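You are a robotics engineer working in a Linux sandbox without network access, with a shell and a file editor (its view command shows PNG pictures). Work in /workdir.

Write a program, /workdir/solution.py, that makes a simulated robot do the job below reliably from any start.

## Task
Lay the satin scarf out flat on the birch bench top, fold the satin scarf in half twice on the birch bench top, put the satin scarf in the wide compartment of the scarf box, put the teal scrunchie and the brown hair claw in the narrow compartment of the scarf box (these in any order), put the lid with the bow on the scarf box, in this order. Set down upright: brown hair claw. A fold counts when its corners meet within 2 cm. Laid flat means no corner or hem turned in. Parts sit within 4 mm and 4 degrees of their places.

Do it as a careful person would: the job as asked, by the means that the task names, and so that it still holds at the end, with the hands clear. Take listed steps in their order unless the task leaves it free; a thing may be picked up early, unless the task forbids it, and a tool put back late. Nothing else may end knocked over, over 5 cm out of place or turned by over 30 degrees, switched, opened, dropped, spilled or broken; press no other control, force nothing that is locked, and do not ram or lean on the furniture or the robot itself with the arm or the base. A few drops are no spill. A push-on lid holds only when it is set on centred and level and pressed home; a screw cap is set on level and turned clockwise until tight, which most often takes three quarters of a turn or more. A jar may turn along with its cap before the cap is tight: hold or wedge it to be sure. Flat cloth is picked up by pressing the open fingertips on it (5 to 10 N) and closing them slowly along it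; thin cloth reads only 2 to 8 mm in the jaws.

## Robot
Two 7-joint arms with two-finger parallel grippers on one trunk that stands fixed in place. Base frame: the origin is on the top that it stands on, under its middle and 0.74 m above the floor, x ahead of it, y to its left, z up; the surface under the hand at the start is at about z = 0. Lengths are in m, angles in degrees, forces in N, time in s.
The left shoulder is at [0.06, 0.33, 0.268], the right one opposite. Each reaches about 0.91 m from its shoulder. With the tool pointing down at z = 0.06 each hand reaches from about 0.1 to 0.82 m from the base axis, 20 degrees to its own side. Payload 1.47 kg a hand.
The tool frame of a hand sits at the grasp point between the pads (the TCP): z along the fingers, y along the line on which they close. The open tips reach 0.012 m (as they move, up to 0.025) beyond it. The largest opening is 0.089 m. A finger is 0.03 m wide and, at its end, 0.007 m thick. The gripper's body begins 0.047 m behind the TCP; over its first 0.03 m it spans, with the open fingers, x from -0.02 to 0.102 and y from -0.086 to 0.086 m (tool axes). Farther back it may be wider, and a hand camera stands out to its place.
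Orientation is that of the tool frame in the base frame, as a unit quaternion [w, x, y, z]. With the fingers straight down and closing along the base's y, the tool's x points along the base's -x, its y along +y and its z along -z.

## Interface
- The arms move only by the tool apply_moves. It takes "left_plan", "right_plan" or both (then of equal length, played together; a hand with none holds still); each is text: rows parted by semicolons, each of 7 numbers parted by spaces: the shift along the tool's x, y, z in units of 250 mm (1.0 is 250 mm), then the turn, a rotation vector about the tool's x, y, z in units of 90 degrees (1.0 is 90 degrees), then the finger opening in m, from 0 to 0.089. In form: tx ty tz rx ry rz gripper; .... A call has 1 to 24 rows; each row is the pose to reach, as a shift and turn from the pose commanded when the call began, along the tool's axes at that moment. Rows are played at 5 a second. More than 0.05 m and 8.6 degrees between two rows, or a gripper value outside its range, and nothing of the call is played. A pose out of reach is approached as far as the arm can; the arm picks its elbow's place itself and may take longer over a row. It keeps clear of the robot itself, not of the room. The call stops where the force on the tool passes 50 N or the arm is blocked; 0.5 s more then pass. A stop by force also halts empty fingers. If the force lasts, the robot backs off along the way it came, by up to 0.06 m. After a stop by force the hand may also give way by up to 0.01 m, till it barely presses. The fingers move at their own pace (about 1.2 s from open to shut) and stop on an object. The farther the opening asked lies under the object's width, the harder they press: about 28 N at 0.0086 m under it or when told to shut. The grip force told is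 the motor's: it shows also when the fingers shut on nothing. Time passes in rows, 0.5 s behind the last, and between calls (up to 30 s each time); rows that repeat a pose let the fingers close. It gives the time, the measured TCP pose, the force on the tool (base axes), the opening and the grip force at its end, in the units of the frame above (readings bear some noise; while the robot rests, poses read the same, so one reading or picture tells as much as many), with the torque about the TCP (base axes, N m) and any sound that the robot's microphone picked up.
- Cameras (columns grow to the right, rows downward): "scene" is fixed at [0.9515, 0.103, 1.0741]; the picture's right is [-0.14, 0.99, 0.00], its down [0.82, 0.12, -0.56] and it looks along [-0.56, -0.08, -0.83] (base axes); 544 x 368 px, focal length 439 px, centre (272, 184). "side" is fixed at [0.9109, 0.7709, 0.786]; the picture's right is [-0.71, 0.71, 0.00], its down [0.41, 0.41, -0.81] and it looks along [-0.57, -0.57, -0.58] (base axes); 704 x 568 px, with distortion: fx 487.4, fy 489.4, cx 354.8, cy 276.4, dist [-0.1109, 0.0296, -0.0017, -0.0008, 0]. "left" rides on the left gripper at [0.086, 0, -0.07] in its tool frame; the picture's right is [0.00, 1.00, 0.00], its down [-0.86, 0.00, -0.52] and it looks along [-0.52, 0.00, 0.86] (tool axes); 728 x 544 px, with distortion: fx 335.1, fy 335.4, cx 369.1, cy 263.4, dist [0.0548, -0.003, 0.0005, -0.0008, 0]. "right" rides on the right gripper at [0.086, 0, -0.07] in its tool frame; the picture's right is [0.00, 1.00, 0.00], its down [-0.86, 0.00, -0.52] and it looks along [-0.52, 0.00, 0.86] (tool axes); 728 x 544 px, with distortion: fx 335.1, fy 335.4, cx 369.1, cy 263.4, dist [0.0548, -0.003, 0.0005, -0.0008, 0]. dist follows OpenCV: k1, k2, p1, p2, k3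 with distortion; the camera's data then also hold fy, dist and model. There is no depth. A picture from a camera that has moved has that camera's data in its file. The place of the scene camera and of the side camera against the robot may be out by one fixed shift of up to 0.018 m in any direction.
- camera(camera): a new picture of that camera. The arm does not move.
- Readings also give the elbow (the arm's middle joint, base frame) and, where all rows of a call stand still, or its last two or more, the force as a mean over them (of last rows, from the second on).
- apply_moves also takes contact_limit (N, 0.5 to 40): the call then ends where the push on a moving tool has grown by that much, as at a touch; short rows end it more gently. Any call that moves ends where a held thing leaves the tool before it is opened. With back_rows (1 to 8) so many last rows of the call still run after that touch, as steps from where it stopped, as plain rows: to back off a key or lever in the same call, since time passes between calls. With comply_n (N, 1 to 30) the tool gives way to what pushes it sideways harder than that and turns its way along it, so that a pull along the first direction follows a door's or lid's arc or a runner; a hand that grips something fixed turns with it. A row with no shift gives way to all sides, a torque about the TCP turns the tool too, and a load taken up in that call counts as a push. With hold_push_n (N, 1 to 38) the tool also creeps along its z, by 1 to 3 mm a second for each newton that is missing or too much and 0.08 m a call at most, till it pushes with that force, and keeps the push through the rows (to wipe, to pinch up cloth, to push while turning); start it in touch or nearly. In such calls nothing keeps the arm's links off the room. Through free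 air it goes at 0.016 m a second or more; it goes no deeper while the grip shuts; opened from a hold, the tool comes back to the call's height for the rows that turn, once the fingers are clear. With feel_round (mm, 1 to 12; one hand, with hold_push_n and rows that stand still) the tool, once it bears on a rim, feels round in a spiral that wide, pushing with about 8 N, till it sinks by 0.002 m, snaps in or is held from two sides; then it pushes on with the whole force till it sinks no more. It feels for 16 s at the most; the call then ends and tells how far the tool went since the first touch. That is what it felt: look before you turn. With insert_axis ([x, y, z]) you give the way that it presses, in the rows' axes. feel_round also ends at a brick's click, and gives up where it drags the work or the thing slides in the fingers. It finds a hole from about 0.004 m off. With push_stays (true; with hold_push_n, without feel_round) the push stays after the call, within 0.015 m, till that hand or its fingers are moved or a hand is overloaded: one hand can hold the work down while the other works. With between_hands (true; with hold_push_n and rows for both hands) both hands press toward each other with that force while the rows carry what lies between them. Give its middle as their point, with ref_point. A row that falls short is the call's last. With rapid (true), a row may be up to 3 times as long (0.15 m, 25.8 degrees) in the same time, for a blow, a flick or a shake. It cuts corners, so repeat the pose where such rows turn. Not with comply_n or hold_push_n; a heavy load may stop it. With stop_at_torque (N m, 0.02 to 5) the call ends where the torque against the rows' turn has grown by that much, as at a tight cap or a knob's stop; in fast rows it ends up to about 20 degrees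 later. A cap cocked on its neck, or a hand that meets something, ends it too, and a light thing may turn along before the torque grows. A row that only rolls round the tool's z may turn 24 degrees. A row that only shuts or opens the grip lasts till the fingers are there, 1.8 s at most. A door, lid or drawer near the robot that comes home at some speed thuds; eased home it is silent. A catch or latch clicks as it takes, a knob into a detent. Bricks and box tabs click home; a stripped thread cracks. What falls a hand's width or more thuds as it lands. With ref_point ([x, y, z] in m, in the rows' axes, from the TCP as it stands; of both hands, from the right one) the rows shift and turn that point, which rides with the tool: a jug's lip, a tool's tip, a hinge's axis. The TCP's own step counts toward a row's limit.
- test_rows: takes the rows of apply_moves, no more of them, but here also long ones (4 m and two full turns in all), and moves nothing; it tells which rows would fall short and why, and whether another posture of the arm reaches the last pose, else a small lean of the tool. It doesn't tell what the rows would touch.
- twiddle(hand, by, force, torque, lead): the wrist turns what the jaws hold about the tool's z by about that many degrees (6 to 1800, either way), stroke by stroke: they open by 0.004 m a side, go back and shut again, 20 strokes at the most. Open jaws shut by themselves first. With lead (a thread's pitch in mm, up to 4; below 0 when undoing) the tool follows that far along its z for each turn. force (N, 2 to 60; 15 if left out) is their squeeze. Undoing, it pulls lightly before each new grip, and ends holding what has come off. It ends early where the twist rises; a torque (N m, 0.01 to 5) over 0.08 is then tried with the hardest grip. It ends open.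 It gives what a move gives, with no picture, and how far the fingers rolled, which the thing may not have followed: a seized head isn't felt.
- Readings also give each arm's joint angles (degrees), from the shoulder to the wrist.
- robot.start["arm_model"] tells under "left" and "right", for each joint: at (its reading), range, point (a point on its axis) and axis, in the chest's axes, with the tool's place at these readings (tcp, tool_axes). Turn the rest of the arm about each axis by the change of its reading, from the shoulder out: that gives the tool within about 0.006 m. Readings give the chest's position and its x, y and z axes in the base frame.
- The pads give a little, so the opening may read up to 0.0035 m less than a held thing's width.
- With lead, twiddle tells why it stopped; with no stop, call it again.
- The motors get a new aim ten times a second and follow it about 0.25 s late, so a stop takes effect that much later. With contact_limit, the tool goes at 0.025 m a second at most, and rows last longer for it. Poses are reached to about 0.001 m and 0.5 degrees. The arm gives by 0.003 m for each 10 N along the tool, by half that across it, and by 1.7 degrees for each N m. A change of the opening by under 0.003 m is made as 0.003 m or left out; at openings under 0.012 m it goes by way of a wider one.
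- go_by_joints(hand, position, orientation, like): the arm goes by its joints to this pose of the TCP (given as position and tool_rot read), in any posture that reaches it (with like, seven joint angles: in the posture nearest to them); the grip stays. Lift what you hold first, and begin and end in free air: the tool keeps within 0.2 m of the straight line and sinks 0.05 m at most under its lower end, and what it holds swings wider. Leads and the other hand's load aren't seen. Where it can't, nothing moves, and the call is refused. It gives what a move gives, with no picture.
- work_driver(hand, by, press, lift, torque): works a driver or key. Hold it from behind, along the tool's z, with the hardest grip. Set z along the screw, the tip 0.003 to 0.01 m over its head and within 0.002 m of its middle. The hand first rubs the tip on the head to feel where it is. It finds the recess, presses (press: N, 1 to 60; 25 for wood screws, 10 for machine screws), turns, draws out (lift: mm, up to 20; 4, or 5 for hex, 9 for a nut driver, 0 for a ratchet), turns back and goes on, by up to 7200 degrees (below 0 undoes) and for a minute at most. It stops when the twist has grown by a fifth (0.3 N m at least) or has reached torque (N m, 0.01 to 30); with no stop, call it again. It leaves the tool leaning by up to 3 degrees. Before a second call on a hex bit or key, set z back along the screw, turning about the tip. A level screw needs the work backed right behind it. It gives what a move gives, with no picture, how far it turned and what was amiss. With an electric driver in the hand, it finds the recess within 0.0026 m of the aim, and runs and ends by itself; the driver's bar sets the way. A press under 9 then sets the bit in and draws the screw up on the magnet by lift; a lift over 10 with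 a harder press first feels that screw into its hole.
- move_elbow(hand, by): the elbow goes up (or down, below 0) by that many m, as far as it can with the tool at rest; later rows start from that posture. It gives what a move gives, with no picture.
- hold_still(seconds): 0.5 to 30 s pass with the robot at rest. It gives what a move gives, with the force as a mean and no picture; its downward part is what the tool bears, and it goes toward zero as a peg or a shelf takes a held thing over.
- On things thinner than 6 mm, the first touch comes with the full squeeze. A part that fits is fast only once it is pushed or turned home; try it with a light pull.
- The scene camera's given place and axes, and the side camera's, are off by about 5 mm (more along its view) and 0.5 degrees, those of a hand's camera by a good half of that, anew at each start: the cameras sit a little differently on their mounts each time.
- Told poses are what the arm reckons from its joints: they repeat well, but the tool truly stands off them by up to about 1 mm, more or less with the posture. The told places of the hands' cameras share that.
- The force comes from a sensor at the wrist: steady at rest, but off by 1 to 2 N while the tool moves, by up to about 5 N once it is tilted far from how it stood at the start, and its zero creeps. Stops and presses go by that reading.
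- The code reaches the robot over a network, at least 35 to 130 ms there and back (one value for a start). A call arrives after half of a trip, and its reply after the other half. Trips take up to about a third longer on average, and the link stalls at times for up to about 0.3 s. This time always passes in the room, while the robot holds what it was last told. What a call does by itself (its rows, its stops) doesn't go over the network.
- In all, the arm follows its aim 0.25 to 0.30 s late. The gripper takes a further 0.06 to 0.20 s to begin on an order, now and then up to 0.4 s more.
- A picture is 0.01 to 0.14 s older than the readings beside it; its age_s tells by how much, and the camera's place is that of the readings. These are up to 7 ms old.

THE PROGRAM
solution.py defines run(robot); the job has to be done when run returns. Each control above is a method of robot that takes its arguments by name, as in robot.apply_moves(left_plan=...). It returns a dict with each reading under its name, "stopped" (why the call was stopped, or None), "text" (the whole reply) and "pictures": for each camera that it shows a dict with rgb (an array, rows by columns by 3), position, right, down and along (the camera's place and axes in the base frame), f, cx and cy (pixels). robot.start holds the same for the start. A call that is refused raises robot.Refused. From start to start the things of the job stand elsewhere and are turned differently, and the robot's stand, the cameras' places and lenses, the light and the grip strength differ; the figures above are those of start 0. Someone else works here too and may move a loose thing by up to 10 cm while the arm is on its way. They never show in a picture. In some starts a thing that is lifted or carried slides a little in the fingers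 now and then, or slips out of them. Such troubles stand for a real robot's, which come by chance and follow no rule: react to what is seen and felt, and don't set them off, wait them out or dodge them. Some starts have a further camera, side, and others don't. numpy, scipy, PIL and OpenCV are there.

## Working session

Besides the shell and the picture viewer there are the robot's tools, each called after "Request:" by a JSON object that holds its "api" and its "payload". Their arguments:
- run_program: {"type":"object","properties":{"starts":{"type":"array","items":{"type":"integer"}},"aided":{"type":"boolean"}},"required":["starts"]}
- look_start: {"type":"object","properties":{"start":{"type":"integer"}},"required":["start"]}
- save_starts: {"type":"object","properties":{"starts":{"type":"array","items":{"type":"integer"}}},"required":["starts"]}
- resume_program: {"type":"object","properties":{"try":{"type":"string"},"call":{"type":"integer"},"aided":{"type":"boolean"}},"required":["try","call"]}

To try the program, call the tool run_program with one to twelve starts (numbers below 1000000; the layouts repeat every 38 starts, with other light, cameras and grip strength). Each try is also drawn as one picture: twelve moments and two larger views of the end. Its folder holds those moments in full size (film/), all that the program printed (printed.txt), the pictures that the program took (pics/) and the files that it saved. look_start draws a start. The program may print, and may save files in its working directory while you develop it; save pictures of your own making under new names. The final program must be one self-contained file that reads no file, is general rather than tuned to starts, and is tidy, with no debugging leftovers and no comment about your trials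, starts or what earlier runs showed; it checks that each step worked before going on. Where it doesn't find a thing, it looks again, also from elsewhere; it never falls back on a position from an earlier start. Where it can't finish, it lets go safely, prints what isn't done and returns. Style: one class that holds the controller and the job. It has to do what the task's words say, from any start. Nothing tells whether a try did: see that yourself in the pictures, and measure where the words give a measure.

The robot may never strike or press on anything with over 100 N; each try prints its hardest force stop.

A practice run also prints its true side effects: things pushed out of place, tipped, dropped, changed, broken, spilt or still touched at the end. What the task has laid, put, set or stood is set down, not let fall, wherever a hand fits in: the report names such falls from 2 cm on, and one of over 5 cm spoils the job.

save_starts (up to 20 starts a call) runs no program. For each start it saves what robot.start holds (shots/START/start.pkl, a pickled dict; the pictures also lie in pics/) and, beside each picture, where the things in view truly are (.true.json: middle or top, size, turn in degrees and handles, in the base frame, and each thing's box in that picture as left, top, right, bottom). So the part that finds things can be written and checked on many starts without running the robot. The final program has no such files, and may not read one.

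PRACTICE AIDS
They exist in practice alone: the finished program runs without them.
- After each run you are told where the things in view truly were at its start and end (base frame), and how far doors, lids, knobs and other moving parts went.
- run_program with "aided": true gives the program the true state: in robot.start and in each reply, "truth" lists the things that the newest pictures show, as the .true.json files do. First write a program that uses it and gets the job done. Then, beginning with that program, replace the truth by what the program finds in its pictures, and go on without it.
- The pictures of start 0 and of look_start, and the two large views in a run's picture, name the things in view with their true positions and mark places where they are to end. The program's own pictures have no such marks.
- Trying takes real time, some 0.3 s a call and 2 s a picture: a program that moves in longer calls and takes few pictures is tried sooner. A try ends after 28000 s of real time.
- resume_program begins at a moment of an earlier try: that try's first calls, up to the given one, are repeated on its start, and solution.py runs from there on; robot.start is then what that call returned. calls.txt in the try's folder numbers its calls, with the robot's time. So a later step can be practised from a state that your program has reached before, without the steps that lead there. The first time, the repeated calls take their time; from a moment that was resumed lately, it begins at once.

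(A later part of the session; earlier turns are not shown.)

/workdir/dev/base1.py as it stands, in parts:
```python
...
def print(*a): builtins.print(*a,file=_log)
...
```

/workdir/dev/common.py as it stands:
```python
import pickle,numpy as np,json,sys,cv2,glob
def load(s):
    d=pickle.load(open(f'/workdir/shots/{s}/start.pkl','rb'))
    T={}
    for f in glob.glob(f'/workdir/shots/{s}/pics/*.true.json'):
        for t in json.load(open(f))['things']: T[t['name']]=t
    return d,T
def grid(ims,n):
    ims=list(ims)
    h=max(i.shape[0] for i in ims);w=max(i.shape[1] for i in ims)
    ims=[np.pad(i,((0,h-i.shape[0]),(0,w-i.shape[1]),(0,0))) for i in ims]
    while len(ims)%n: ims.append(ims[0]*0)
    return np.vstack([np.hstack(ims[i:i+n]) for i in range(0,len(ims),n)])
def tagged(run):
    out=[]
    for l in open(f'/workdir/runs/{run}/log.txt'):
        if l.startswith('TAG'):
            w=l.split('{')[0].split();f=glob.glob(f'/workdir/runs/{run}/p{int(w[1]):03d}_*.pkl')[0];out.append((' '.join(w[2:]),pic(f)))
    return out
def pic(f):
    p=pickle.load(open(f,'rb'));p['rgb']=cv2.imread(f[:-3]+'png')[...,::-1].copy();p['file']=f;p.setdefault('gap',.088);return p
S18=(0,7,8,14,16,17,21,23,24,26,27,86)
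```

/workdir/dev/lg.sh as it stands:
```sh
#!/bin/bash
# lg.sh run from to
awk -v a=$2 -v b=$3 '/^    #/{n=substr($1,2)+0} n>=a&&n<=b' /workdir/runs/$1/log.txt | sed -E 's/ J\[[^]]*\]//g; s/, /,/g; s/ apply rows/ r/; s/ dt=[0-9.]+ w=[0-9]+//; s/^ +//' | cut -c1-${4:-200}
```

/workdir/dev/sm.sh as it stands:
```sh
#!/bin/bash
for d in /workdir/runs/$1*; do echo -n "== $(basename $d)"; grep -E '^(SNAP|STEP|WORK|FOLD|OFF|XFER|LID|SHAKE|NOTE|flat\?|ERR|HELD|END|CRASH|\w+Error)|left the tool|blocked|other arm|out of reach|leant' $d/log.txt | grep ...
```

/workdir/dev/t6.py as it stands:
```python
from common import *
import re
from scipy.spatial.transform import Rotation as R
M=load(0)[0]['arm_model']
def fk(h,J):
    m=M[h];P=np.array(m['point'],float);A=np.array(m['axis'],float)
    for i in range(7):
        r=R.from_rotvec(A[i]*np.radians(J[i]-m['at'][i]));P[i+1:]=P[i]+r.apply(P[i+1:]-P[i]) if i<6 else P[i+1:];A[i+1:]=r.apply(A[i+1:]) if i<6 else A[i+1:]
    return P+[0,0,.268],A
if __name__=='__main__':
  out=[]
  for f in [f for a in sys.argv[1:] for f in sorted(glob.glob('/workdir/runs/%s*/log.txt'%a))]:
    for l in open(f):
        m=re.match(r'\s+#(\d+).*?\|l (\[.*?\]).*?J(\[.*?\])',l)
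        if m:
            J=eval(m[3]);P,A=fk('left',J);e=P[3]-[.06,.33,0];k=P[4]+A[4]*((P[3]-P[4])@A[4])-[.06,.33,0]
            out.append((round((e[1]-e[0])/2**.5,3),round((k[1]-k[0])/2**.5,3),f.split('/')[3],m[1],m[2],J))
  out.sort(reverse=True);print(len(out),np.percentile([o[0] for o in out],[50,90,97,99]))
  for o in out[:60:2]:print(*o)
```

```bash
cd /workdir/dev; ./sm.sh 019 'out of reach'; ./lg.sh 019_start12 22 46 330; python3 t6.py 019; cat wrap.py
```

```text
== 019_start10| WORK [410 -120] 0 53 narrow [0 0] | | | LID False 0 .1 .021 LOSTr#94 | put_lid_on the lid did not come along t=140 #94 LID False 0 .1 .021 LID True 28 .3 .049 | put_lid_on ok t=180 #118 END t=182 wall=328 
== 019_start12| WORK [370 -30] -45 49 narrow [-1 -1] | make_room the lid did not come along t=47 #31 WORK [370 -30] -45 49 narrow [-1 -1] | make_room the arms cannot get to where they are needed t=64 #41 WORK [370 -30] -45 49 narrow [-1 -1] | make_room the arms cannot get to where they are needed t=69 #46 WORK [370 -30] -45 49 narrow [-1 -1] | make_room the arms cannot get to where they are needed t=74 #51 WORK [370 -30] -45 49 narrow [-1 -1] | make_room the arms cannot get to where they are needed t=78 #56 END t=80 wall=108 
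== 019_start17| WORK [330 -70] -45 47 narrow [1 0] | make_room the lid did not come along t=47 #31 WORK [330 -70] -45 47 narrow [1 0] LOSTl#47 | make_room the lid did not come along t=81 #47 WORK [330 -70] -45 47 narrow [1 0] MEET#50 LOSTl#62 | make_room the lid did not come along t=114 #62 WORK [330 -70] -45 47 narrow [1 0] LEANT#65 | make_room the arms cannot get to where they are needed t=149 #81 WORK [330 -70] -45 47 narrow [1 0] | make_room the arms cannot get to where they are needed t=153 #86 END t=155 wall=194 
== 019_start21| WORK [400 0] -45 51 narrow [1 1] | | | LID False 0 .2 .021 LOSTl#101 | put_lid_on the lid did not come along t=148 #101 LID False 0 .2 .021 LOSTl#117 | put_lid_on the lid did not come along t=168 #117 LID False 4 2.8 .026 LID True 28 .3 .049 | put_lid_on ok t=205 #142 END t=207 wall=417 
== 019_start22| WORK [390 -10] -45 55 narrow [0 0] | make_room the lid did not come along t=52 #33 WORK [390 -10] -45 55 narrow [0 0] | | | LID False 0 .1 .021 LEANT#94 LID True 28 .2 .049 | put_lid_on ok t=180 #112 END t=183 wall=359 
== 019_start23LEANT#20 | WORK [320 30] -45 30 narrow [-1 0] | | | LID False 5 2.5 .026 | put_lid_on the lid did not come along t=145 #95 LID False 5 2.6 .026 LID True 28 .1 .049 | put_lid_on ok t=186 #122 END t=189 wall=342 
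== 019_start26| WORK [400 0] -45 55 narrow [-1 1] | make_room the lid did not come along t=53 #37 WORK [400 0] -45 55 narrow [-1 1] | | | LID False 0 .1 .021 LID True 28 .2 .049 | put_lid_on ok t=172 #121 END t=174 wall=340 
== 019_start27| WORK [410 -70] 0 54 narrow [0 0] | | put_in_narrow claw the fingers do not get down beside the claw t=57 #45 | put_in_narrow claw the fingers do not get down beside the claw t=72 #56 | | LID False 0 .2 .021 LID True 28 .1 .049 | put_lid_on ok t=196 #133 END t=198 wall=378 
== 019_start3| WORK [410 -40] 0 60 narrow [0 0] | | | LID False 0 .1 .021 LID True 29 .2 .049 | put_lid_on ok t=158 #104 END t=160 wall=338 
== 019_start34| WORK [310 -100] -45 42 narrow [0 0] | make_room the arms cannot get to where they are needed t=61 #39 WORK [310 -100] -45 42 narrow [0 0] | make_room the arms cannot get to where they are needed t=66 #44 WORK [310 -100] -45 42 narrow [0 0] | make_room the arms cannot get to where they are needed t=70 #49 WORK [310 -100] -45 42 narrow [0 0] | make_room the arms cannot get to where they are needed t=74 #54 WORK [310 -100] -45 42 narrow [0 0] | make_room the arms cannot get to where they are needed t=78 #59 END t=80 wall=101 
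#22 move_ rows 1 {'hand': 'right','by': 0.3} t=31 |l [0.404,0.491,0.196] F[0.0,0.1,-0.3] gap 0.089/0.1 |r [0.294,-0.241,0.195] F[0.3,0.3,0.4] gap 0.089/0.0
! 22 right hand out of reach,approached as far as the arm can: row 1
pic 23 right [[0.434,0.038,0.0],[0.546,0.081,0.0],[0.511,0.182,0.0],[0.274,0.141,0.0]] 0.26 0.074
STEP survey ok t=31 #23
WORK [370 -30] -45 49 narrow [-1 -1]
#24 r 10 {'rapid': True} t=35 |l [0.219,-0.154,0.235] F[0.9,-0.2,-0.1] gap 0.089/0.1 |r [0.405,-0.49,0.196] F[-0.2,0.0,0.0] gap 0.089/0.0
pic 25 left [[0.434,0.038,0.0],[0.546,0.081,0.0],[0.511,0.182,0.0],[0.274,0.141,0.0]] 0.26 0.074
#26 r 5 {'rapid': True} t=37 |l [0.259,-0.194,0.117] F[-0.2,0.7,-0.5] gap 0.0499/0.0 |r [0.405,-0.49,0.196] F[-0.3,-0.1,0.0] gap 0.089/0.0
pic 27 left [[0.434,0.038,0.0],[0.546,0.081,0.0],[0.511,0.182,0.0],[0.274,0.141,0.0]] 0.26 0.074
#28 r 2  t=38 |l [0.259,-0.194,0.079] F[0.4,0.1,0.1] gap 0.0499/0.0
#29 r 7 {'contact_limit': 8} t=40 |l [0.259,-0.194,0.047] F[0.3,-0.1,-0.2] gap 0.0499/0.1
#30 r 1  t=42 |l [0.259,-0.194,0.047] F[0.1,-0.1,-0.2] gap 0.024/27.4
#31 r 24  t=47 |l [0.281,0.46,0.127] F[7.7,-5.0,-1.1] gap 0.0378/27.8
STEP make_room the lid did not come along t=47 #31
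#32 r 18 {'contact_limit': 4} t=49 |l [0.283,0.462,0.119] F[4.3,-2.3,-0.4] gap 0.0349/27.6
! 32 stopped in row 4 (left hand): the force on the tool changed by as much as was asked; the commanded pose now lies on the row's line,as far along as the tool got
#33 r 1  t=51 |l [0.283,0.462,0.119] F[0.4,-0.1,-0.6] gap 0.0506/0.1 |r [0.405,-0.49,0.196] F[-0.2,0.0,0.2] gap 0.0499/0.1
#34 r 2 {'rapid': True} t=52 |l [0.405,0.485,0.195] F[0.3,-0.2,-0.2] gap 0.0506/0.1 |r [0.405,-0.49,0.196] F[-0.1,0.3,0.2] gap 0.0499/0.1
WORK [370 -30] -45 49 narrow [-1 -1]
#35 r 9 {'rapid': True} t=55 |l [0.219,-0.151,0.234] F[0.0,-0.1,-0.2] gap 0.0883/0.1 |r [0.405,-0.49,0.196] F[-0.1,0.1,0.4] gap 0.0499/0.0
pic 36 left [[0.434,0.038,0.0],[0.546,0.081,0.0],[0.511,0.182,0.0],[0.274,0.141,0.0]] 0.26 0.074
#37 r 11 {'rapid': True} t=60 |l [0.402,0.566,0.424] F[0.1,-0.2,0.2] gap 0.0883/0.2 |r [0.404,-0.491,0.196] F[-0.2,0.0,0.0] gap 0.0499/0.1
pic 38 left [[0.434,0.038,0.0],[0.546,0.081,0.0],[0.511,0.182,0.0],[0.274,0.141,0.0]] 0.26 0.074
#39 r 4 {'rapid': True} t=62 |l [0.405,0.49,0.196] F[0.4,0.3,-0.3] gap 0.0883/0.1 |r [0.404,-0.491,0.196] F[-0.5,0.3,0.5] gap 0.0499/0.0
#40 r 1 {'rapid': True} t=64 |l [0.404,0.491,0.196] F[0.4,0.6,-0.3] gap 0.0883/0.0 |r [0.405,-0.491,0.196] F[-0.2,0.1,0.1] gap 0.0499/0.1
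#41 r 1 {'rapid': True} t=64 |l [0.404,0.491,0.196] F[0.2,0.5,-0.4] gap 0.0883/0.0 |r [0.405,-0.491,0.196] F[-0.4,0.1,0.4] gap 0.0499/0.1
STEP make_room the arms cannot get to where they are needed t=64 #41
#42 r 1  t=66 |l [0.405,0.491,0.196] F[0.4,0.7,-0.3] gap 0.0506/0.1 |r [0.405,-0.491,0.196] F[-0.3,-0.1,0.7] gap 0.0499/0.0
#43 r 1 {'rapid': True} t=67 |l [0.405,0.491,0.196] F[0.4,0.6,-0.2] gap 0.0506/0.0 |r [0.405,-0.491,0.196] F[-0.3,0.1,0.3] gap 0.0499/0.0
WORK [370 -30] -45 49 narrow [-1 -1]
#44 r 1 {'rapid': True} t=68 |l [0.405,0.491,0.196] F[0.4,0.4,-0.2] gap 0.0506/0.0 |r [0.405,-0.491,0.196] F[-0.6,-0.2,0.2] gap 0.0499/0.1
#45 r 1 {'rapid': True} t=68 |l [0.405,0.491,0.196] F[0.3,0.5,-0.5] gap 0.0506/0.1 |r [0.405,-0.491,0.196] F[-0.5,0.2,0.2] gap 0.0499/0.0
#46 r 1 {'rapid': True} t=69 |l [0.405,0.491,0.196] F[0.4,0.3,-0.6] gap 0.0506/0.1 |r [0.405,-0.491,0.196] F[-0.4,0.1,0.5] gap 0.0499/0.0
STEP make_room the arms cannot get to where they are needed t=69 #46
723 [0.019   0.066   0.10502 0.15024]
0.239 0.299 019_start23 90 [0.2, 0.52, 0.123] [1, -81, -66, 162, -54, 82, -60]
0.2 0.163 019_start3 31 [0.175, 0.206, 0.108] [59, -53, 12, 177, -8, 64, 121]
0.187 0.189 019_start27 74 [0.23, 0.319, 0.038] [20, -44, -60, 181, -33, 44, 79]
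0.164 0.114 019_start3 33 [0.174, 0.206, 0.069] [59, -44, 12, 181, -10, 53, 125]
0.144 0.15 019_start22 94 [0.279, 0.47, 0.142] [6, -41, -36, 160, -30, 62, -9]
0.137 0.14 019_start26 61 [0.447, 0.444, 0.125] [-126, 32, 101, 146, -23, 34, -52]
0.129 0.137 019_start21 95 [0.282, 0.475, 0.115] [1, -38, -38, 164, -29, 51, 124]
0.124 0.11 019_start27 42 [0.228, 0.318, 0.108] [-10, -53, -10, 177, 10, 64, 58]
0.119 0.147 019_start26 90 [0.414, 0.52, 0.425] [-152, 29, 131, 104, -3, 86, -64]
0.116 0.1 019_start27 13 [0.434, 0.327, 0.195] [32, -30, -39, 150, -3, 42, -53]
0.108 0.148 019_start23 31 [0.196, 0.523, 0.128] [-23, -50, -43, 166, -25, 59, -84]
0.104 0.146 019_start23 35 [0.197, 0.523, 0.104] [-23, -46, -46, 168, -27, 53, -85]
0.099 0.141 019_start23 34 [0.197, 0.523, 0.054] [-18, -33, -55, 171, -30, 37, -87]
0.098 0.122 019_start3 44 [0.393, 0.554, 0.425] [9, -27, -40, 107, 0, 83, -58]
0.097 0.043 019_start27 94 [0.206, 0.227, 0.108] [17, -33, 17, 165, 10, 67, -5]
0.093 0.028 019_start3 35 [0.175, 0.206, 0.038] [73, -32, -13, 181, -36, 45, 143]
0.091 0.093 019_start22 98 [0.269, 0.473, 0.116] [-14, -38, -23, 167, -18, 49, -66]
0.088 0.096 019_start22 35 [0.262, 0.481, 0.047] [-2, -25, -44, 170, -33, 32, -58]
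0.087 0.087 019_start21 96 [0.282, 0.475, 0.115] [-11, -34, -24, 165, -18, 47, 115]
0.085 0.09 019_start26 37 [0.261, 0.479, 0.127] [-18, -40, -21, 167, -16, 52, -66]
0.083 0.086 019_start26 39 [0.262, 0.48, 0.121] [-17, -38, -21, 167, -16, 50, -66]
0.082 0.087 019_start26 38 [0.26, 0.479, 0.118] [-18, -38, -22, 167, -15, 50, -65]
0.081 0.058 019_start27 71 [0.23, 0.318, 0.108] [-20, -52, 4, 176, 21, 67, 48]
0.079 0.076 019_start22 17 [0.406, 0.491, 0.198] [24, -21, -45, 137, -18, 59, -9]
0.078 0.075 019_start12 17 [0.404, 0.491, 0.196] [21, -21, -43, 137, -16, 59, -11]
0.077 0.071 019_start17 78 [0.279, 0.461, 0.105] [-14, -34, -18, 168, -15, 45, -64]
0.075 0.074 019_start22 100 [0.269, 0.473, 0.078] [-13, -30, -25, 170, -20, 39, -65]
0.075 0.058 019_start3 14 [0.455, 0.376, 0.195] [21, -22, -33, 146, 6, 41, -60]
0.073 0.071 019_start26 107 [0.272, 0.474, 0.116] [-18, -36, -17, 167, -13, 48, -64]
0.072 0.069 019_start34 7 [0.405, 0.491, 0.196] [18, -20, -41, 137, -15, 58, -12]

import os,re,time,pickle,traceback,builtins
_log=open('log.txt','w',buffering=1)
def log(*a):
    builtins.print(*[np.round(x,3).tolist() if isinstance(x,(np.ndarray,float)) else x for x in a],file=_log)
class Spy:
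    def __init__(s,robot):
        s.r=robot;s.start=dict(robot.start);s.Refused=robot.Refused;s.n=0;s.T={};s.t0=time.time();s.note(s.start)
        if 'left_position' not in s.start: s.start.update(robot.hold_still(seconds=.5))
        s.start.setdefault('arm_model',{'left':{'point':[[.06,.33,0]]},'right':{'point':[[.06,-.33,0]]}})
        s.t=s.start['time_s'];s.last=s.start
    def note(s,r):
        for t in r.get('truth',[]): s.T[t['name']]=t
    def camera(s,camera):
        r=s.r.camera(camera=camera);s.n+=1;s.note(r);p=dict(r['pictures'][camera],camera=camera,gap=s.last.get(camera+'_finger_gap'),truth=dict(s.T))
        cv2.imwrite('p%03d_%s.png'%(s.n,camera),p.pop('rgb')[...,::-1]);pickle.dump(p,open('p%03d_%s.pkl'%(s.n,camera),'wb'))
        t=s.T.get('satin scarf',{})
        log('  pic',s.n,camera,t.get('own_corners'),t.get('lies_open'),t.get('top_z'));return r
    def __getattr__(s,name):
        def call(**k):
            w=time.time();r=getattr(s.r,name)(**k);s.n+=1
            if 'time_s' in r:
                hs=[h for h in HANDS if h+'_plan' in k] or HANDS
                log('    #%d %s rows %d %s t=%.0f dt=%.1f w=%.0f'%(s.n,name[:5],k.get(hs[0]+'_plan','').count(';')+1,{a:b for a,b in k.items() if 'plan' not in a} or '',r['time_s'],r['time_s']-s.t,time.time()-w),
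                    *['|%s %s F%s gap %s/%s J%s'%(h[0],np.round(r[h+'_position'],3).tolist(),r[h+'_wrist_force'],r[h+'_finger_gap'],r[h+'_finger_force'],np.int32(r[h+'_joint angles']).tolist()) for h in hs])
                s.t=r['time_s'];s.last=r
                x=[l for l in r['text'].split('\n') if not re.match(r'(left_|right_|chest|time_s|left joints|right joints)',l)]
                if x: log('   !',s.n,' / '.join(x)[:260])
            return r
        return call
def traced(cls,names):
    for n in names:
        def mk(f,n):
            def g(self,*a,**k):
                log('>',n,'#%d'%self.robot.n);r=f(self,*a,**k)
                if r is not None and len(repr(r))<200: log('<',n,r)
                return r
            return g
        if hasattr(cls,n): setattr(cls,n,mk(getattr(cls,n),n))
def run(robot):
    start=int(re.findall(r'start(\d+)',os.getcwd())[0]);spy=Spy(robot)
    try: main(spy,start)
    except Exception: log('CRASH',traceback.format_exc());builtins.print('crash')
    log('END t=%.0f wall=%.0f'%(spy.t,time.time()-spy.t0))
```

```bash
cd /workdir/dev; ./lg.sh 019_start10 90 97 260; echo; ./lg.sh 019_start21 96 103 260;  ./lg.sh 019_start21 115 118 260; echo; ./lg.sh 019_start22 31 35 200; echo;./lg.sh 019_start23 90 97 260; echo; ./lg.sh 019_start27 40 57 260; python3 mont.py 019_start12 2 700 'p038*.png' 'p036*.png'; cat mont.py
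```

```text
#91 r 2  t=135 |r [0.478,-0.52,0.078] F[-0.2,-0.4,0.4] gap 0.05/0.0
#92 r 7 {'contact_limit': 8} t=137 |r [0.477,-0.52,0.046] F[0.2,-0.2,0.2] gap 0.05/0.0
#93 r 1  t=139 |r [0.477,-0.52,0.046] F[-0.1,-0.3,0.7] gap 0.0239/28.1
#94 r 13  t=140 |r [0.478,-0.436,0.109] F[0.0,-0.9,-0.2] gap 0.0/21.1
! 94 stopped in row 5 (right hand): the held thing left the tool; the commanded pose is now the measured one
STEP put_lid_on the lid did not come along t=140 #94
#95 r 1  t=142 |l [0.405,0.49,0.196] F[0.4,-0.2,0.2] gap 0.05/0.0 |r [0.479,-0.436,0.109] F[0.0,-0.8,0.1] gap 0.0497/0.0
#96 r 2 {'rapid': True} t=144 |l [0.405,0.49,0.196] F[0.2,-0.1,-0.1] gap 0.05/0.1 |r [0.406,-0.49,0.196] F[0.2,-0.5,-0.1] gap 0.0497/0.0
#97 r 1 {'rapid': True} t=146 |l [0.405,0.49,0.196] F[0.4,-0.3,-0.1] gap 0.05/0.1 |r [0.423,-0.52,0.235] F[0.5,0.0,0.2] gap 0.0877/0.0
pic 98 right [[0.413,-0.152,0.0],[0.434,0.006,0.001],[0.229,-0.042,0.0],[0.281,-0.208,0.0]] 0.36 0.06
LID False 0 0.1 0.021

#96 move_ rows 1 {'hand': 'left','by': 0.3} t=142 |l [0.282,0.475,0.115] F[0.0,0.4,-0.1] gap 0.0504/0.0 |r [0.404,-0.49,0.196] F[-0.1,-0.1,-0.1] gap 0.0887/0.0
! 96 left hand out of reach,approached as far as the arm can: row 1
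pic 97 left [[0.423,-0.044,0.0],[0.549,0.004,0.0],[0.408,0.153,0.0],[0.317,0.027,0.003]] 0.31 0.063
#98 r 2  t=143 |l [0.283,0.476,0.077] F[-0.1,0.0,-0.2] gap 0.0504/0.0
#99 r 7 {'contact_limit': 8} t=145 |l [0.282,0.475,0.045] F[0.1,0.3,-0.1] gap 0.0504/0.1
#100 r 1  t=146 |l [0.282,0.475,0.045] F[-0.1,0.4,0.2] gap 0.0239/27.5
#101 r 22  t=148 |l [0.326,0.447,0.107] F[-0.2,-0.1,-0.3] gap 0.0/21.6
! 101 stopped in row 4 (left hand): the held thing left the tool; the commanded pose is now the measured one
STEP put_lid_on the lid did not come along t=148 #101
#102 r 1  t=149 |l [0.327,0.446,0.107] F[-0.2,0.3,-0.3] gap 0.0491/0.1 |r [0.404,-0.49,0.196] F[-0.1,0.0,-0.2] gap 0.05/0.1
#103 r 7 {'rapid': True} t=152 |l [0.404,0.49,0.196] F[0.0,0.2,-0.5] gap 0.0491/0.0 |r [0.404,-0.49,0.196] F[0.0,0.0,-0.2] gap 0.05/0.0
#115 r 7 {'contact_limit': 8} t=165 |l [0.28,0.474,0.045] F[0.0,0.4,-0.3] gap 0.0504/0.1
#116 r 1  t=166 |l [0.28,0.474,0.045] F[-0.1,-0.1,-0.1] gap 0.0239/28.1
#117 r 22  t=168 |l [0.404,0.395,0.109] F[0.4,0.7,0.0] gap 0.0/20.5
! 117 stopped in row 8 (left hand): the held thing left the tool; the commanded pose is now the measured one
STEP put_lid_on the lid did not come along t=168 #117
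#118 r 1  t=170 |l [0.403,0.395,0.109] F[0.0,0.5,0.0] gap 0.05/0.2 |r [0.404,-0.491,0.196] F[-0.2,-0.1,-0.1] gap 0.05/0.1

#31 r 1  t=45 |l [0.249,-0.23,0.046] F[0.5,-0.5,-0.1] gap 0.0241/26.9
#32 r 14  t=49 |l [0.341,0.094,0.127] F[0.4,-0.2,-1.2] gap 0.0241/26.3
#33 r 13  t=52 |l [0.264,0.478,0.128] F[6.7,-6.4,-1.0] gap 0.0425/27.1
STEP make_room the lid did not come along t=52 #33
#34 r 19 {'contact_limit': 4} t=56 |l [0.262,0.481,0.047] F[-0.1,0.2,-0.1] gap 0.0241/26.5
! 34 stopped in row 19 (left hand): the force on the tool changed by as much as was asked; the commanded pose now lies on the row's line,as far along as the tool got
#35 r 1  t=58 |l [0.262,0.481,0.047] F[0.0,0.0,-0.1] gap 0.0503/0.0 |r [0.405,-0.49,0.196] F[0.0,-0.4,0.0] gap 0.05/0.0

#90 r 12 {'rapid': True} t=138 |l [0.2,0.52,0.123] F[0.2,-0.2,0.2] gap 0.05/0.1 |r [0.406,-0.49,0.195] F[-0.2,-0.5,-0.3] gap 0.0888/0.0
! 90 stops so far: 1
#91 move_ rows 1 {'hand': 'left','by': 0.3} t=140 |l [0.2,0.52,0.123] F[0.2,-0.2,0.1] gap 0.05/0.0 |r [0.406,-0.49,0.195] F[-0.2,-0.4,-0.3] gap 0.0888/0.0
! 91 left hand out of reach,approached as far as the arm can: row 1 / stops so far: 1
pic 92 left [[0.265,0.068,0.0],[0.365,0.175,0.005],[0.248,0.258,0.0],[0.164,0.132,0.0]] 0.31 0.067
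#93 r 2  t=141 |l [0.199,0.52,0.086] F[0.2,-0.1,-0.1] gap 0.05/0.1
! 93 stops so far: 1
#94 r 7 {'contact_limit': 8} t=143 |l [0.2,0.52,0.053] F[0.2,-0.1,-0.2] gap 0.05/0.0
! 94 stops so far: 1
#95 r 1  t=145 |l [0.2,0.52,0.053] F[0.2,-0.2,-0.1] gap 0.0/17.8
! 95 stops so far: 1
STEP put_lid_on the lid did not come along t=145 #95
#96 r 1  t=146 |l [0.2,0.52,0.053] F[0.1,-0.1,-0.1] gap 0.05/0.1 |r [0.406,-0.49,0.195] F[-0.2,-0.4,-0.3] gap 0.05/0.0
! 96 stops so far: 1
#97 r 4 {'rapid': True} t=149 |l [0.403,0.493,0.196] F[-0.2,-0.1,0.1] gap 0.05/0.0 |r [0.406,-0.49,0.195] F[-0.3,-0.6,-0.5] gap 0.05/0.1
! 97 stops so far: 1

#40 r 4 {'rapid': True} t=51 |l [0.405,0.49,0.196] F[0.0,0.2,-0.1] gap 0.0888/0.2 |r [0.206,0.262,0.125] F[0.5,-0.2,0.4] gap 0.0874/0.0
pic 41 right [[0.437,-0.137,0.0],[0.477,-0.033,0.0],[0.238,-0.069,0.0],[0.257,-0.214,0.0]] 0.4 0.066
#42 r 11 {'rapid': True} t=54 |l [0.228,0.318,0.108] F[-0.4,-0.3,1.0] gap 0.0502/0.1 |r [0.404,-0.491,0.196] F[0.2,0.3,0.1] gap 0.0874/0.0
pic 43 left [[0.437,-0.137,0.0],[0.477,-0.033,0.0],[0.238,-0.069,0.0],[0.257,-0.214,0.0]] 0.4 0.066
#44 r 2  t=56 |l [0.228,0.318,0.07] F[-0.3,-0.3,1.1] gap 0.0502/0.0
#45 r 7 {'contact_limit': 8} t=57 |l [0.228,0.318,0.06] F[-0.3,0.0,1.0] gap 0.0502/0.1
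! 45 left hand out of reach,approached as far as the arm can: row 3 (row 3: the arm would meet the robot's body; short by 0.004 m and 0.0 degrees)
STEP put_in_narrow claw the fingers do not get down beside the claw t=57 #45
#46 r 1  t=58 |l [0.228,0.318,0.061] F[-0.3,0.0,1.0] gap 0.0502/0.0 |r [0.404,-0.491,0.196] F[0.2,0.2,0.2] gap 0.0495/0.1
#47 r 6 {'rapid': True} t=61 |l [0.404,0.49,0.196] F[0.1,0.0,0.0] gap 0.0502/0.0 |r [0.404,-0.491,0.196] F[0.2,0.3,0.3] gap 0.0495/0.1
#48 r 11 {'rapid': True} t=63 |l [0.404,0.49,0.196] F[-0.2,0.1,-0.1] gap 0.0502/0.0 |r [0.422,0.258,0.235] F[0.8,-0.1,0.2] gap 0.0874/0.1
pic 49 right [[0.437,-0.137,0.0],[0.477,-0.033,0.0],[0.238,-0.069,0.0],[0.257,-0.214,0.0]] 0.4 0.066
#50 r 4 {'rapid': True} t=66 |l [0.404,0.49,0.196] F[0.1,0.1,0.0] gap 0.0502/0.0 |r [0.214,0.255,0.124] F[0.2,-0.3,0.1] gap 0.0874/0.0
#51 move_ rows 1 {'hand': 'right','by': 0.3} t=67 |l [0.404,0.49,0.196] F[0.0,0.0,0.0] gap 0.0502/0.0 |r [0.214,0.256,0.125] F[0.0,0.0,0.1] gap 0.0874/0.1
! 51 right hand out of reach,approached as far as the arm can: row 1
pic 52 right [[0.437,-0.137,0.0],[0.477,-0.033,0.0],[0.238,-0.069,0.0],[0.257,-0.214,0.0]] 0.4 0.066
#53 r 11 {'rapid': True} t=70 |l [0.229,0.318,0.108] F[-0.2,-0.5,1.1] gap 0.0502/0.1 |r [0.404,-0.491,0.196] F[0.2,0.8,0.8] gap 0.0874/0.1
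pic 54 left [[0.437,-0.137,0.0],[0.477,-0.033,0.0],[0.238,-0.069,0.0],[0.257,-0.214,0.0]] 0.4 0.066
#55 r 2  t=71 |l [0.229,0.318,0.07] F[-0.2,-0.2,1.2] gap 0.0502/0.1
#56 r 7 {'contact_limit': 8} t=72 |l [0.228,0.318,0.058] F[-0.1,-0.2,1.1] gap 0.0502/0.1
! 56 left hand out of reach,approached as far as the arm can: row 4 (row 4: the arm would meet the robot's body; short by 0.007 m and 0.0 degrees)
STEP put_in_narrow claw the fingers do not get down beside the claw t=72 #56
#57 r 1  t=74 |l [0.228,0.318,0.058] F[-0.2,-0.2,1.2] gap 0.0502/0.1 |r [0.404,-0.49,0.196] F[0.3,0.1,0.1] gap 0.0495/0.0
2 (523, 1400, 3)
import sys,glob,os
from common import *
# mont.py rundir ncols scale patterns...
d,n,s=sys.argv[1],int(sys.argv[2]),float(sys.argv[3])
fs=[f for p in sys.argv[4:] for f in sorted(glob.glob(f'/workdir/runs/{d}*/{p}')) if f.endswith(('.png','.jpg'))]
ims=[]
for f in fs:
    im=cv2.imread(f);k=s if s<10 else s/im.shape[1];im=cv2.resize(im,None,fx=k,fy=k,interpolation=cv2.INTER_AREA if k<1 else cv2.INTER_CUBIC);cv2.putText(im,f.split('/')[3]+' '+os.path.basename(f)[:-4],(3,14),0,.45,(0,0,255),1);ims.append(im)
g=grid(ims,n);cv2.imwrite('/workdir/dev/m.png',g);print(len(fs),g.shape)
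```

View /workdir/dev/m.png

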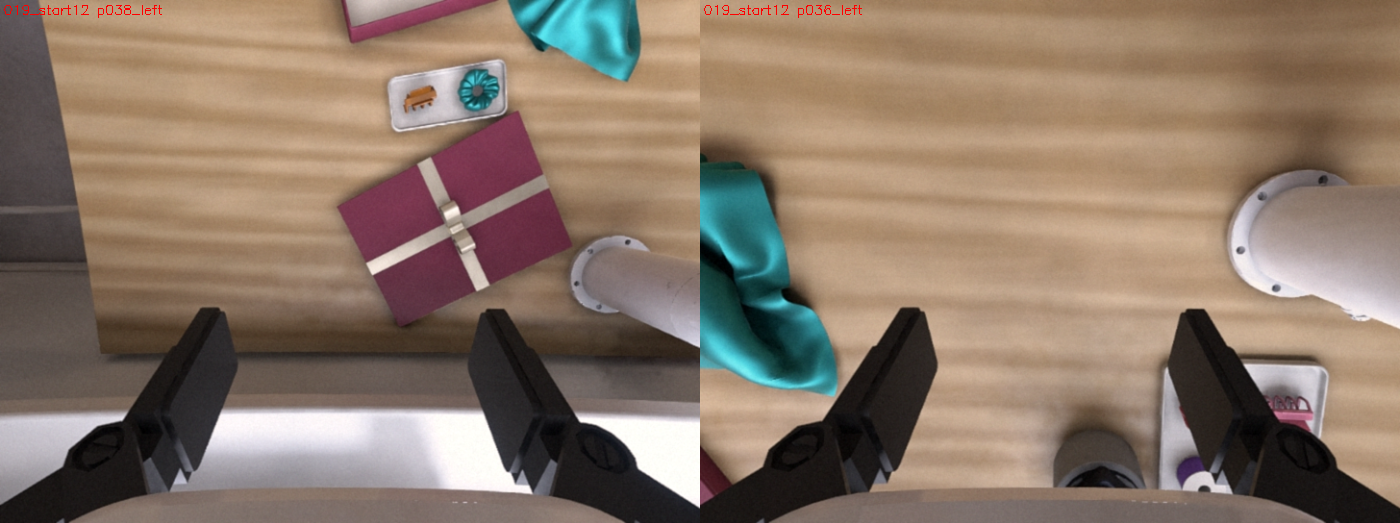

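```bash
cd /workdir/dev; cat t12.py; cat common.py; ls /workdir/runs | grep 018; ls /workdir/shots | tr '\n' ' '; ./lg.sh 019_start23 26 40 260
```

```text
from common import *
from job import *
import time
ims=[]
for s in S18:
    class R: start,T=load(s%38)
    j=ScarfJob(R);P=[p for t,p in tagged('018_start%d'%s)][:5];j.find_front_edge(P)
    for n in('box','lid','claw','scrunchie'):
        for p in P:
            if n not in j.places:j.spot(n,p)
    j.face_narrow_end(P);j.map_bench(P);j.choose_work_area();t0=time.time()
    C=j.work_place+.2475*way(j.work_turn+np.arange(45,360,90));c,paths,near,far=j.plan_fold(C,1);t1=time.time()
    c1=j.fold_paths(near,far,1)[0];c2,_,n2,f2=j.plan_fold(np.vstack([(near+far)/2,far[::-1]]),2)
    got=[]
    def bring(n,g,h): got.append((g,j.plan_bring(n,g,h)[:2]));return 0,0
    j.bring=bring;j.set_down=lambda *a:0;lid=j.places['lid']
    try:j.move_lid(lambda f:outside(f,j.work_place,j.work_turn,(SCARF,SCARF)).min(-1)>.06,.08)
    except Unfinished as e:print(e)
    print(s,j.work_place.round(2),j.work_turn,'room %.3f'%j.room(oblong(j.work_place,j.work_turn,(.35,.35)),['box']).min(),'fold %.1f = %.1f (%d) + %.1f (%d; %.1f)'%(c,c1,heading(far[0]-near[0]),c2,heading(f2[0]-n2[0]),j.fold_paths(n2,f2,2)[0]),[(g[[0,1,3]].round(2).tolist(),round(float(b[0]),1),b[1]) for g,b in got],'%.1f %.1f s'%(t1-t0,time.time()-t1))
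    im=cv2.cvtColor(np.uint8(np.clip(j.clearance*600+120*(j.clearance>0),0,255)),cv2.COLOR_GRAY2BGR)
    for m,t,sz,col in((j.work_place,j.work_turn,(.35,.35),(200,200,0)),(lid[:2],lid[3],SIZE['lid'][:2],(0,0,255)),(j.places['lid'][:2],j.places['lid'][3],SIZE['lid'][:2],(255,0,255)),(j.places['box'][:2],j.places['box'][3],SIZE['box'][:2],(0,150,0))):
        cv2.polylines(im,[np.int32((oblong(m,t,sz)[[0,6,48,42]]-MAP[0,0])[:,::-1]/CELL)],True,col,2)
    ims.append(im[::-1,::-1])
cv2.imwrite('m.png',grid(ims,4))
import pickle,numpy as np,json,sys,cv2,glob
def load(s):
    d=pickle.load(open(f'/workdir/shots/{s}/start.pkl','rb'))
    T={}
    for f in glob.glob(f'/workdir/shots/{s}/pics/*.true.json'):
        for t in json.load(open(f))['things']: T[t['name']]=t
    return d,T
def grid(ims,n):
    ims=list(ims)
    h=max(i.shape[0] for i in ims);w=max(i.shape[1] for i in ims)
    ims=[np.pad(i,((0,h-i.shape[0]),(0,w-i.shape[1]),(0,0))) for i in ims]
    while len(ims)%n: ims.append(ims[0]*0)
    return np.vstack([np.hstack(ims[i:i+n]) for i in range(0,len(ims),n)])
def tagged(run):
    out=[]
    for l in open(f'/workdir/runs/{run}/log.txt'):
        if l.startswith('TAG'):
            w=l.split('{')[0].split();f=glob.glob(f'/workdir/runs/{run}/p{int(w[1]):03d}_*.pkl')[0];out.append((' '.join(w[2:]),pic(f)))
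    return out
def pic(f):
    p=pickle.load(open(f,'rb'));p['rgb']=cv2.imread(f[:-3]+'png')[...,::-1].copy();p['file']=f;p.setdefault('gap',.088);return p
S18=(0,7,8,14,16,17,21,23,24,26,27,86)
018_start0
018_start14
018_start16
018_start17
018_start21
018_start23
018_start24
018_start26
018_start27
018_start7
018_start8
018_start86
0 1 10 11 12 13 14 15 16 17 18 19 2 20 21 22 23 24 25 26 27 28 29 3 30 31 32 33 34 35 36 37 38 39 4 5 6 7 8 9 #27 r 2  t=37 |l [0.164,-0.146,0.081] F[0.0,-0.2,-0.2] gap 0.05/0.1
! 27 stops so far: 1
#28 r 7 {'contact_limit': 8} t=39 |l [0.163,-0.146,0.049] F[-0.2,-0.1,-0.2] gap 0.05/0.0
! 28 stops so far: 1
#29 r 1  t=40 |l [0.164,-0.145,0.049] F[-0.4,0.0,-0.2] gap 0.0239/22.2
! 29 stops so far: 1
#30 r 15  t=44 |l [0.34,0.162,0.128] F[0.0,-0.2,-1.5] gap 0.0239/21.9
! 30 stops so far: 1
#31 r 14  t=47 |l [0.196,0.523,0.128] F[0.3,0.3,-1.3] gap 0.0239/21.8
! 31 stops so far: 1
#32 r 2  t=48 |l [0.197,0.523,0.063] F[0.2,-0.2,-1.5] gap 0.0239/22.4
! 32 stops so far: 1
#33 r 4 {'contact_limit': 4} t=50 |l [0.197,0.523,0.054] F[0.0,0.2,-0.1] gap 0.0239/22.1
! 33 stops so far: 1 / stopped in row 4 (left hand): the force on the tool changed by as much as was asked; the commanded pose now lies on the row's line,as far along as the tool got
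#34 r 1  t=51 |l [0.197,0.523,0.054] F[0.2,-0.1,0.0] gap 0.0397/0.0
! 34 stops so far: 1
#35 r 2  t=52 |l [0.197,0.523,0.104] F[0.1,0.2,-0.1] gap 0.0397/0.1
! 35 stops so far: 1
#36 r 12 {'rapid': True} t=55 |l [0.257,0.52,0.235] F[-0.5,-0.1,-0.1] gap 0.0884/0.1 |r [0.405,-0.49,0.196] F[-0.2,-0.2,0.0] gap 0.0888/0.1
! 36 stops so far: 1
#37 move_ rows 1 {'hand': 'left','by': 0.3} t=56 |l [0.257,0.52,0.235] F[-0.5,-0.1,0.1] gap 0.0884/0.1 |r [0.405,-0.49,0.196] F[-0.1,-0.2,-0.1] gap 0.0888/0.0
! 37 left hand out of reach,approached as far as the arm can: row 1 / stops so far: 1
pic 38 left [[0.265,0.068,0.0],[0.365,0.175,0.005],[0.248,0.258,0.0],[0.164,0.132,0.0]] 0.31 0.067
STEP make_room ok t=56 #38
#39 r 7 {'rapid': True} t=59 |l [0.599,0.219,0.235] F[-0.3,-0.1,0.5] gap 0.0884/0.1 |r [0.405,-0.49,0.196] F[-0.1,-0.4,-0.1] gap 0.0888/0.0
! 39 stops so far: 1
pic 40 left [[0.265,0.068,0.0],[0.365,0.175,0.005],[0.248,0.258,0.0],[0.164,0.132,0.0]] 0.31 0.067
```

```bash
cd /workdir/dev; ./lg.sh 019_start23 14 22 420; cat > t13.py <<'E'
from common import *
from job import *
ims=[]
for s in (12,14,17,21,22,23,24,26,34,36):
    d,T=load(s);im=d['pictures']['scene']['rgb'][...,::-1].copy();cv2.putText(im,str(s),(5,20),0,.7,(0,0,255),2);ims.append(im)
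cv2.imwrite('m.png',grid(ims,3))
d,T=load(23)
for k,t in T.items(): print(k,{a:b for a,b in t.items() if a in('centre','top','size','turn','yaw_deg','turn_deg')})
E
python3 t13.py
```

```text
#15 r 6 {'rapid': True} t=21 |l [0.564,0.239,0.195] F[-0.1,-0.2,0.3] gap 0.0888/0.0 |r [0.404,-0.491,0.196] F[-0.4,-0.2,0.0] gap 0.0888/0.0
pic 16 left [[0.265,0.068,0.0],[0.365,0.175,0.005],[0.248,0.258,0.0],[0.164,0.132,0.0]] 0.31 0.067
#17 r 7 {'rapid': True} t=24 |l [0.403,0.49,0.196] F[-0.2,-0.1,0.0] gap 0.0888/0.0 |r [0.102,-0.144,0.194] F[-0.4,-0.3,-0.1] gap 0.0888/0.0
#18 move_ rows 1 {'hand': 'right','by': 0.3} t=25 |l [0.404,0.491,0.196] F[-0.1,-0.1,0.1] gap 0.0888/0.0 |r [0.105,-0.145,0.196] F[0.1,0.0,-0.3] gap 0.0888/0.1
! 18 right hand out of reach,approached as far as the arm can: row 1 / the right forearm leant on something,up to 41 N / stops so far: 1 / stopped (right hand): the arm was blocked; the commanded pose is now the measured one
pic 19 right [[0.265,0.068,0.0],[0.365,0.175,0.005],[0.248,0.258,0.0],[0.164,0.132,0.0]] 0.31 0.067
#20 r 9 {'rapid': True} t=27 |l [0.404,0.491,0.196] F[-0.2,-0.1,0.0] gap 0.0888/0.1 |r [0.216,-0.174,0.197] F[-0.1,-0.3,-0.1] gap 0.0888/0.0
! 20 the right forearm leant on something,up to 7 N / stops so far: 1
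#21 move_ rows 1 {'hand': 'right','by': 0.3} t=28 |l [0.404,0.491,0.196] F[-0.1,0.0,0.0] gap 0.0888/0.0 |r [0.216,-0.173,0.197] F[0.1,-0.3,0.1] gap 0.0888/0.1
! 21 right hand out of reach,approached as far as the arm can: row 1 / stops so far: 1
pic 22 right [[0.265,0.068,0.0],[0.365,0.175,0.005],[0.248,0.258,0.0],[0.164,0.132,0.0]] 0.31 0.067
STEP survey ok t=28 #22
WORK [320 30] -45 30 narrow [-1 0]
satin scarf {'centre': [0.289, 0.154, 0.019]}
birch bench top {'top': [0.217, 0.235, 0.0], 'size': [1.59, 0.835]}
wide compartment of the scarf box {'top': [0.588, 0.303, 0.004], 'size': [0.21, 0.21]}
teal scrunchie {'centre': [0.372, 0.346, 0.014]}
narrow compartment of the scarf box {'top': [0.686, 0.198, 0.004], 'size': [0.21, 0.07]}
brown hair claw {'centre': [0.34, 0.424, 0.019], 'size': [0.045, 0.024, 0.029]}
scarf box {'centre': [0.613, 0.276, 0.021], 'size': [0.216, 0.29, 0.042]}
scarf box lid {'centre': [0.161, -0.148, 0.021], 'size': [0.225, 0.299, 0.042]}
small dish {'centre': [0.356, 0.385, 0.005], 'size': [0.17, 0.075, 0.01]}
```

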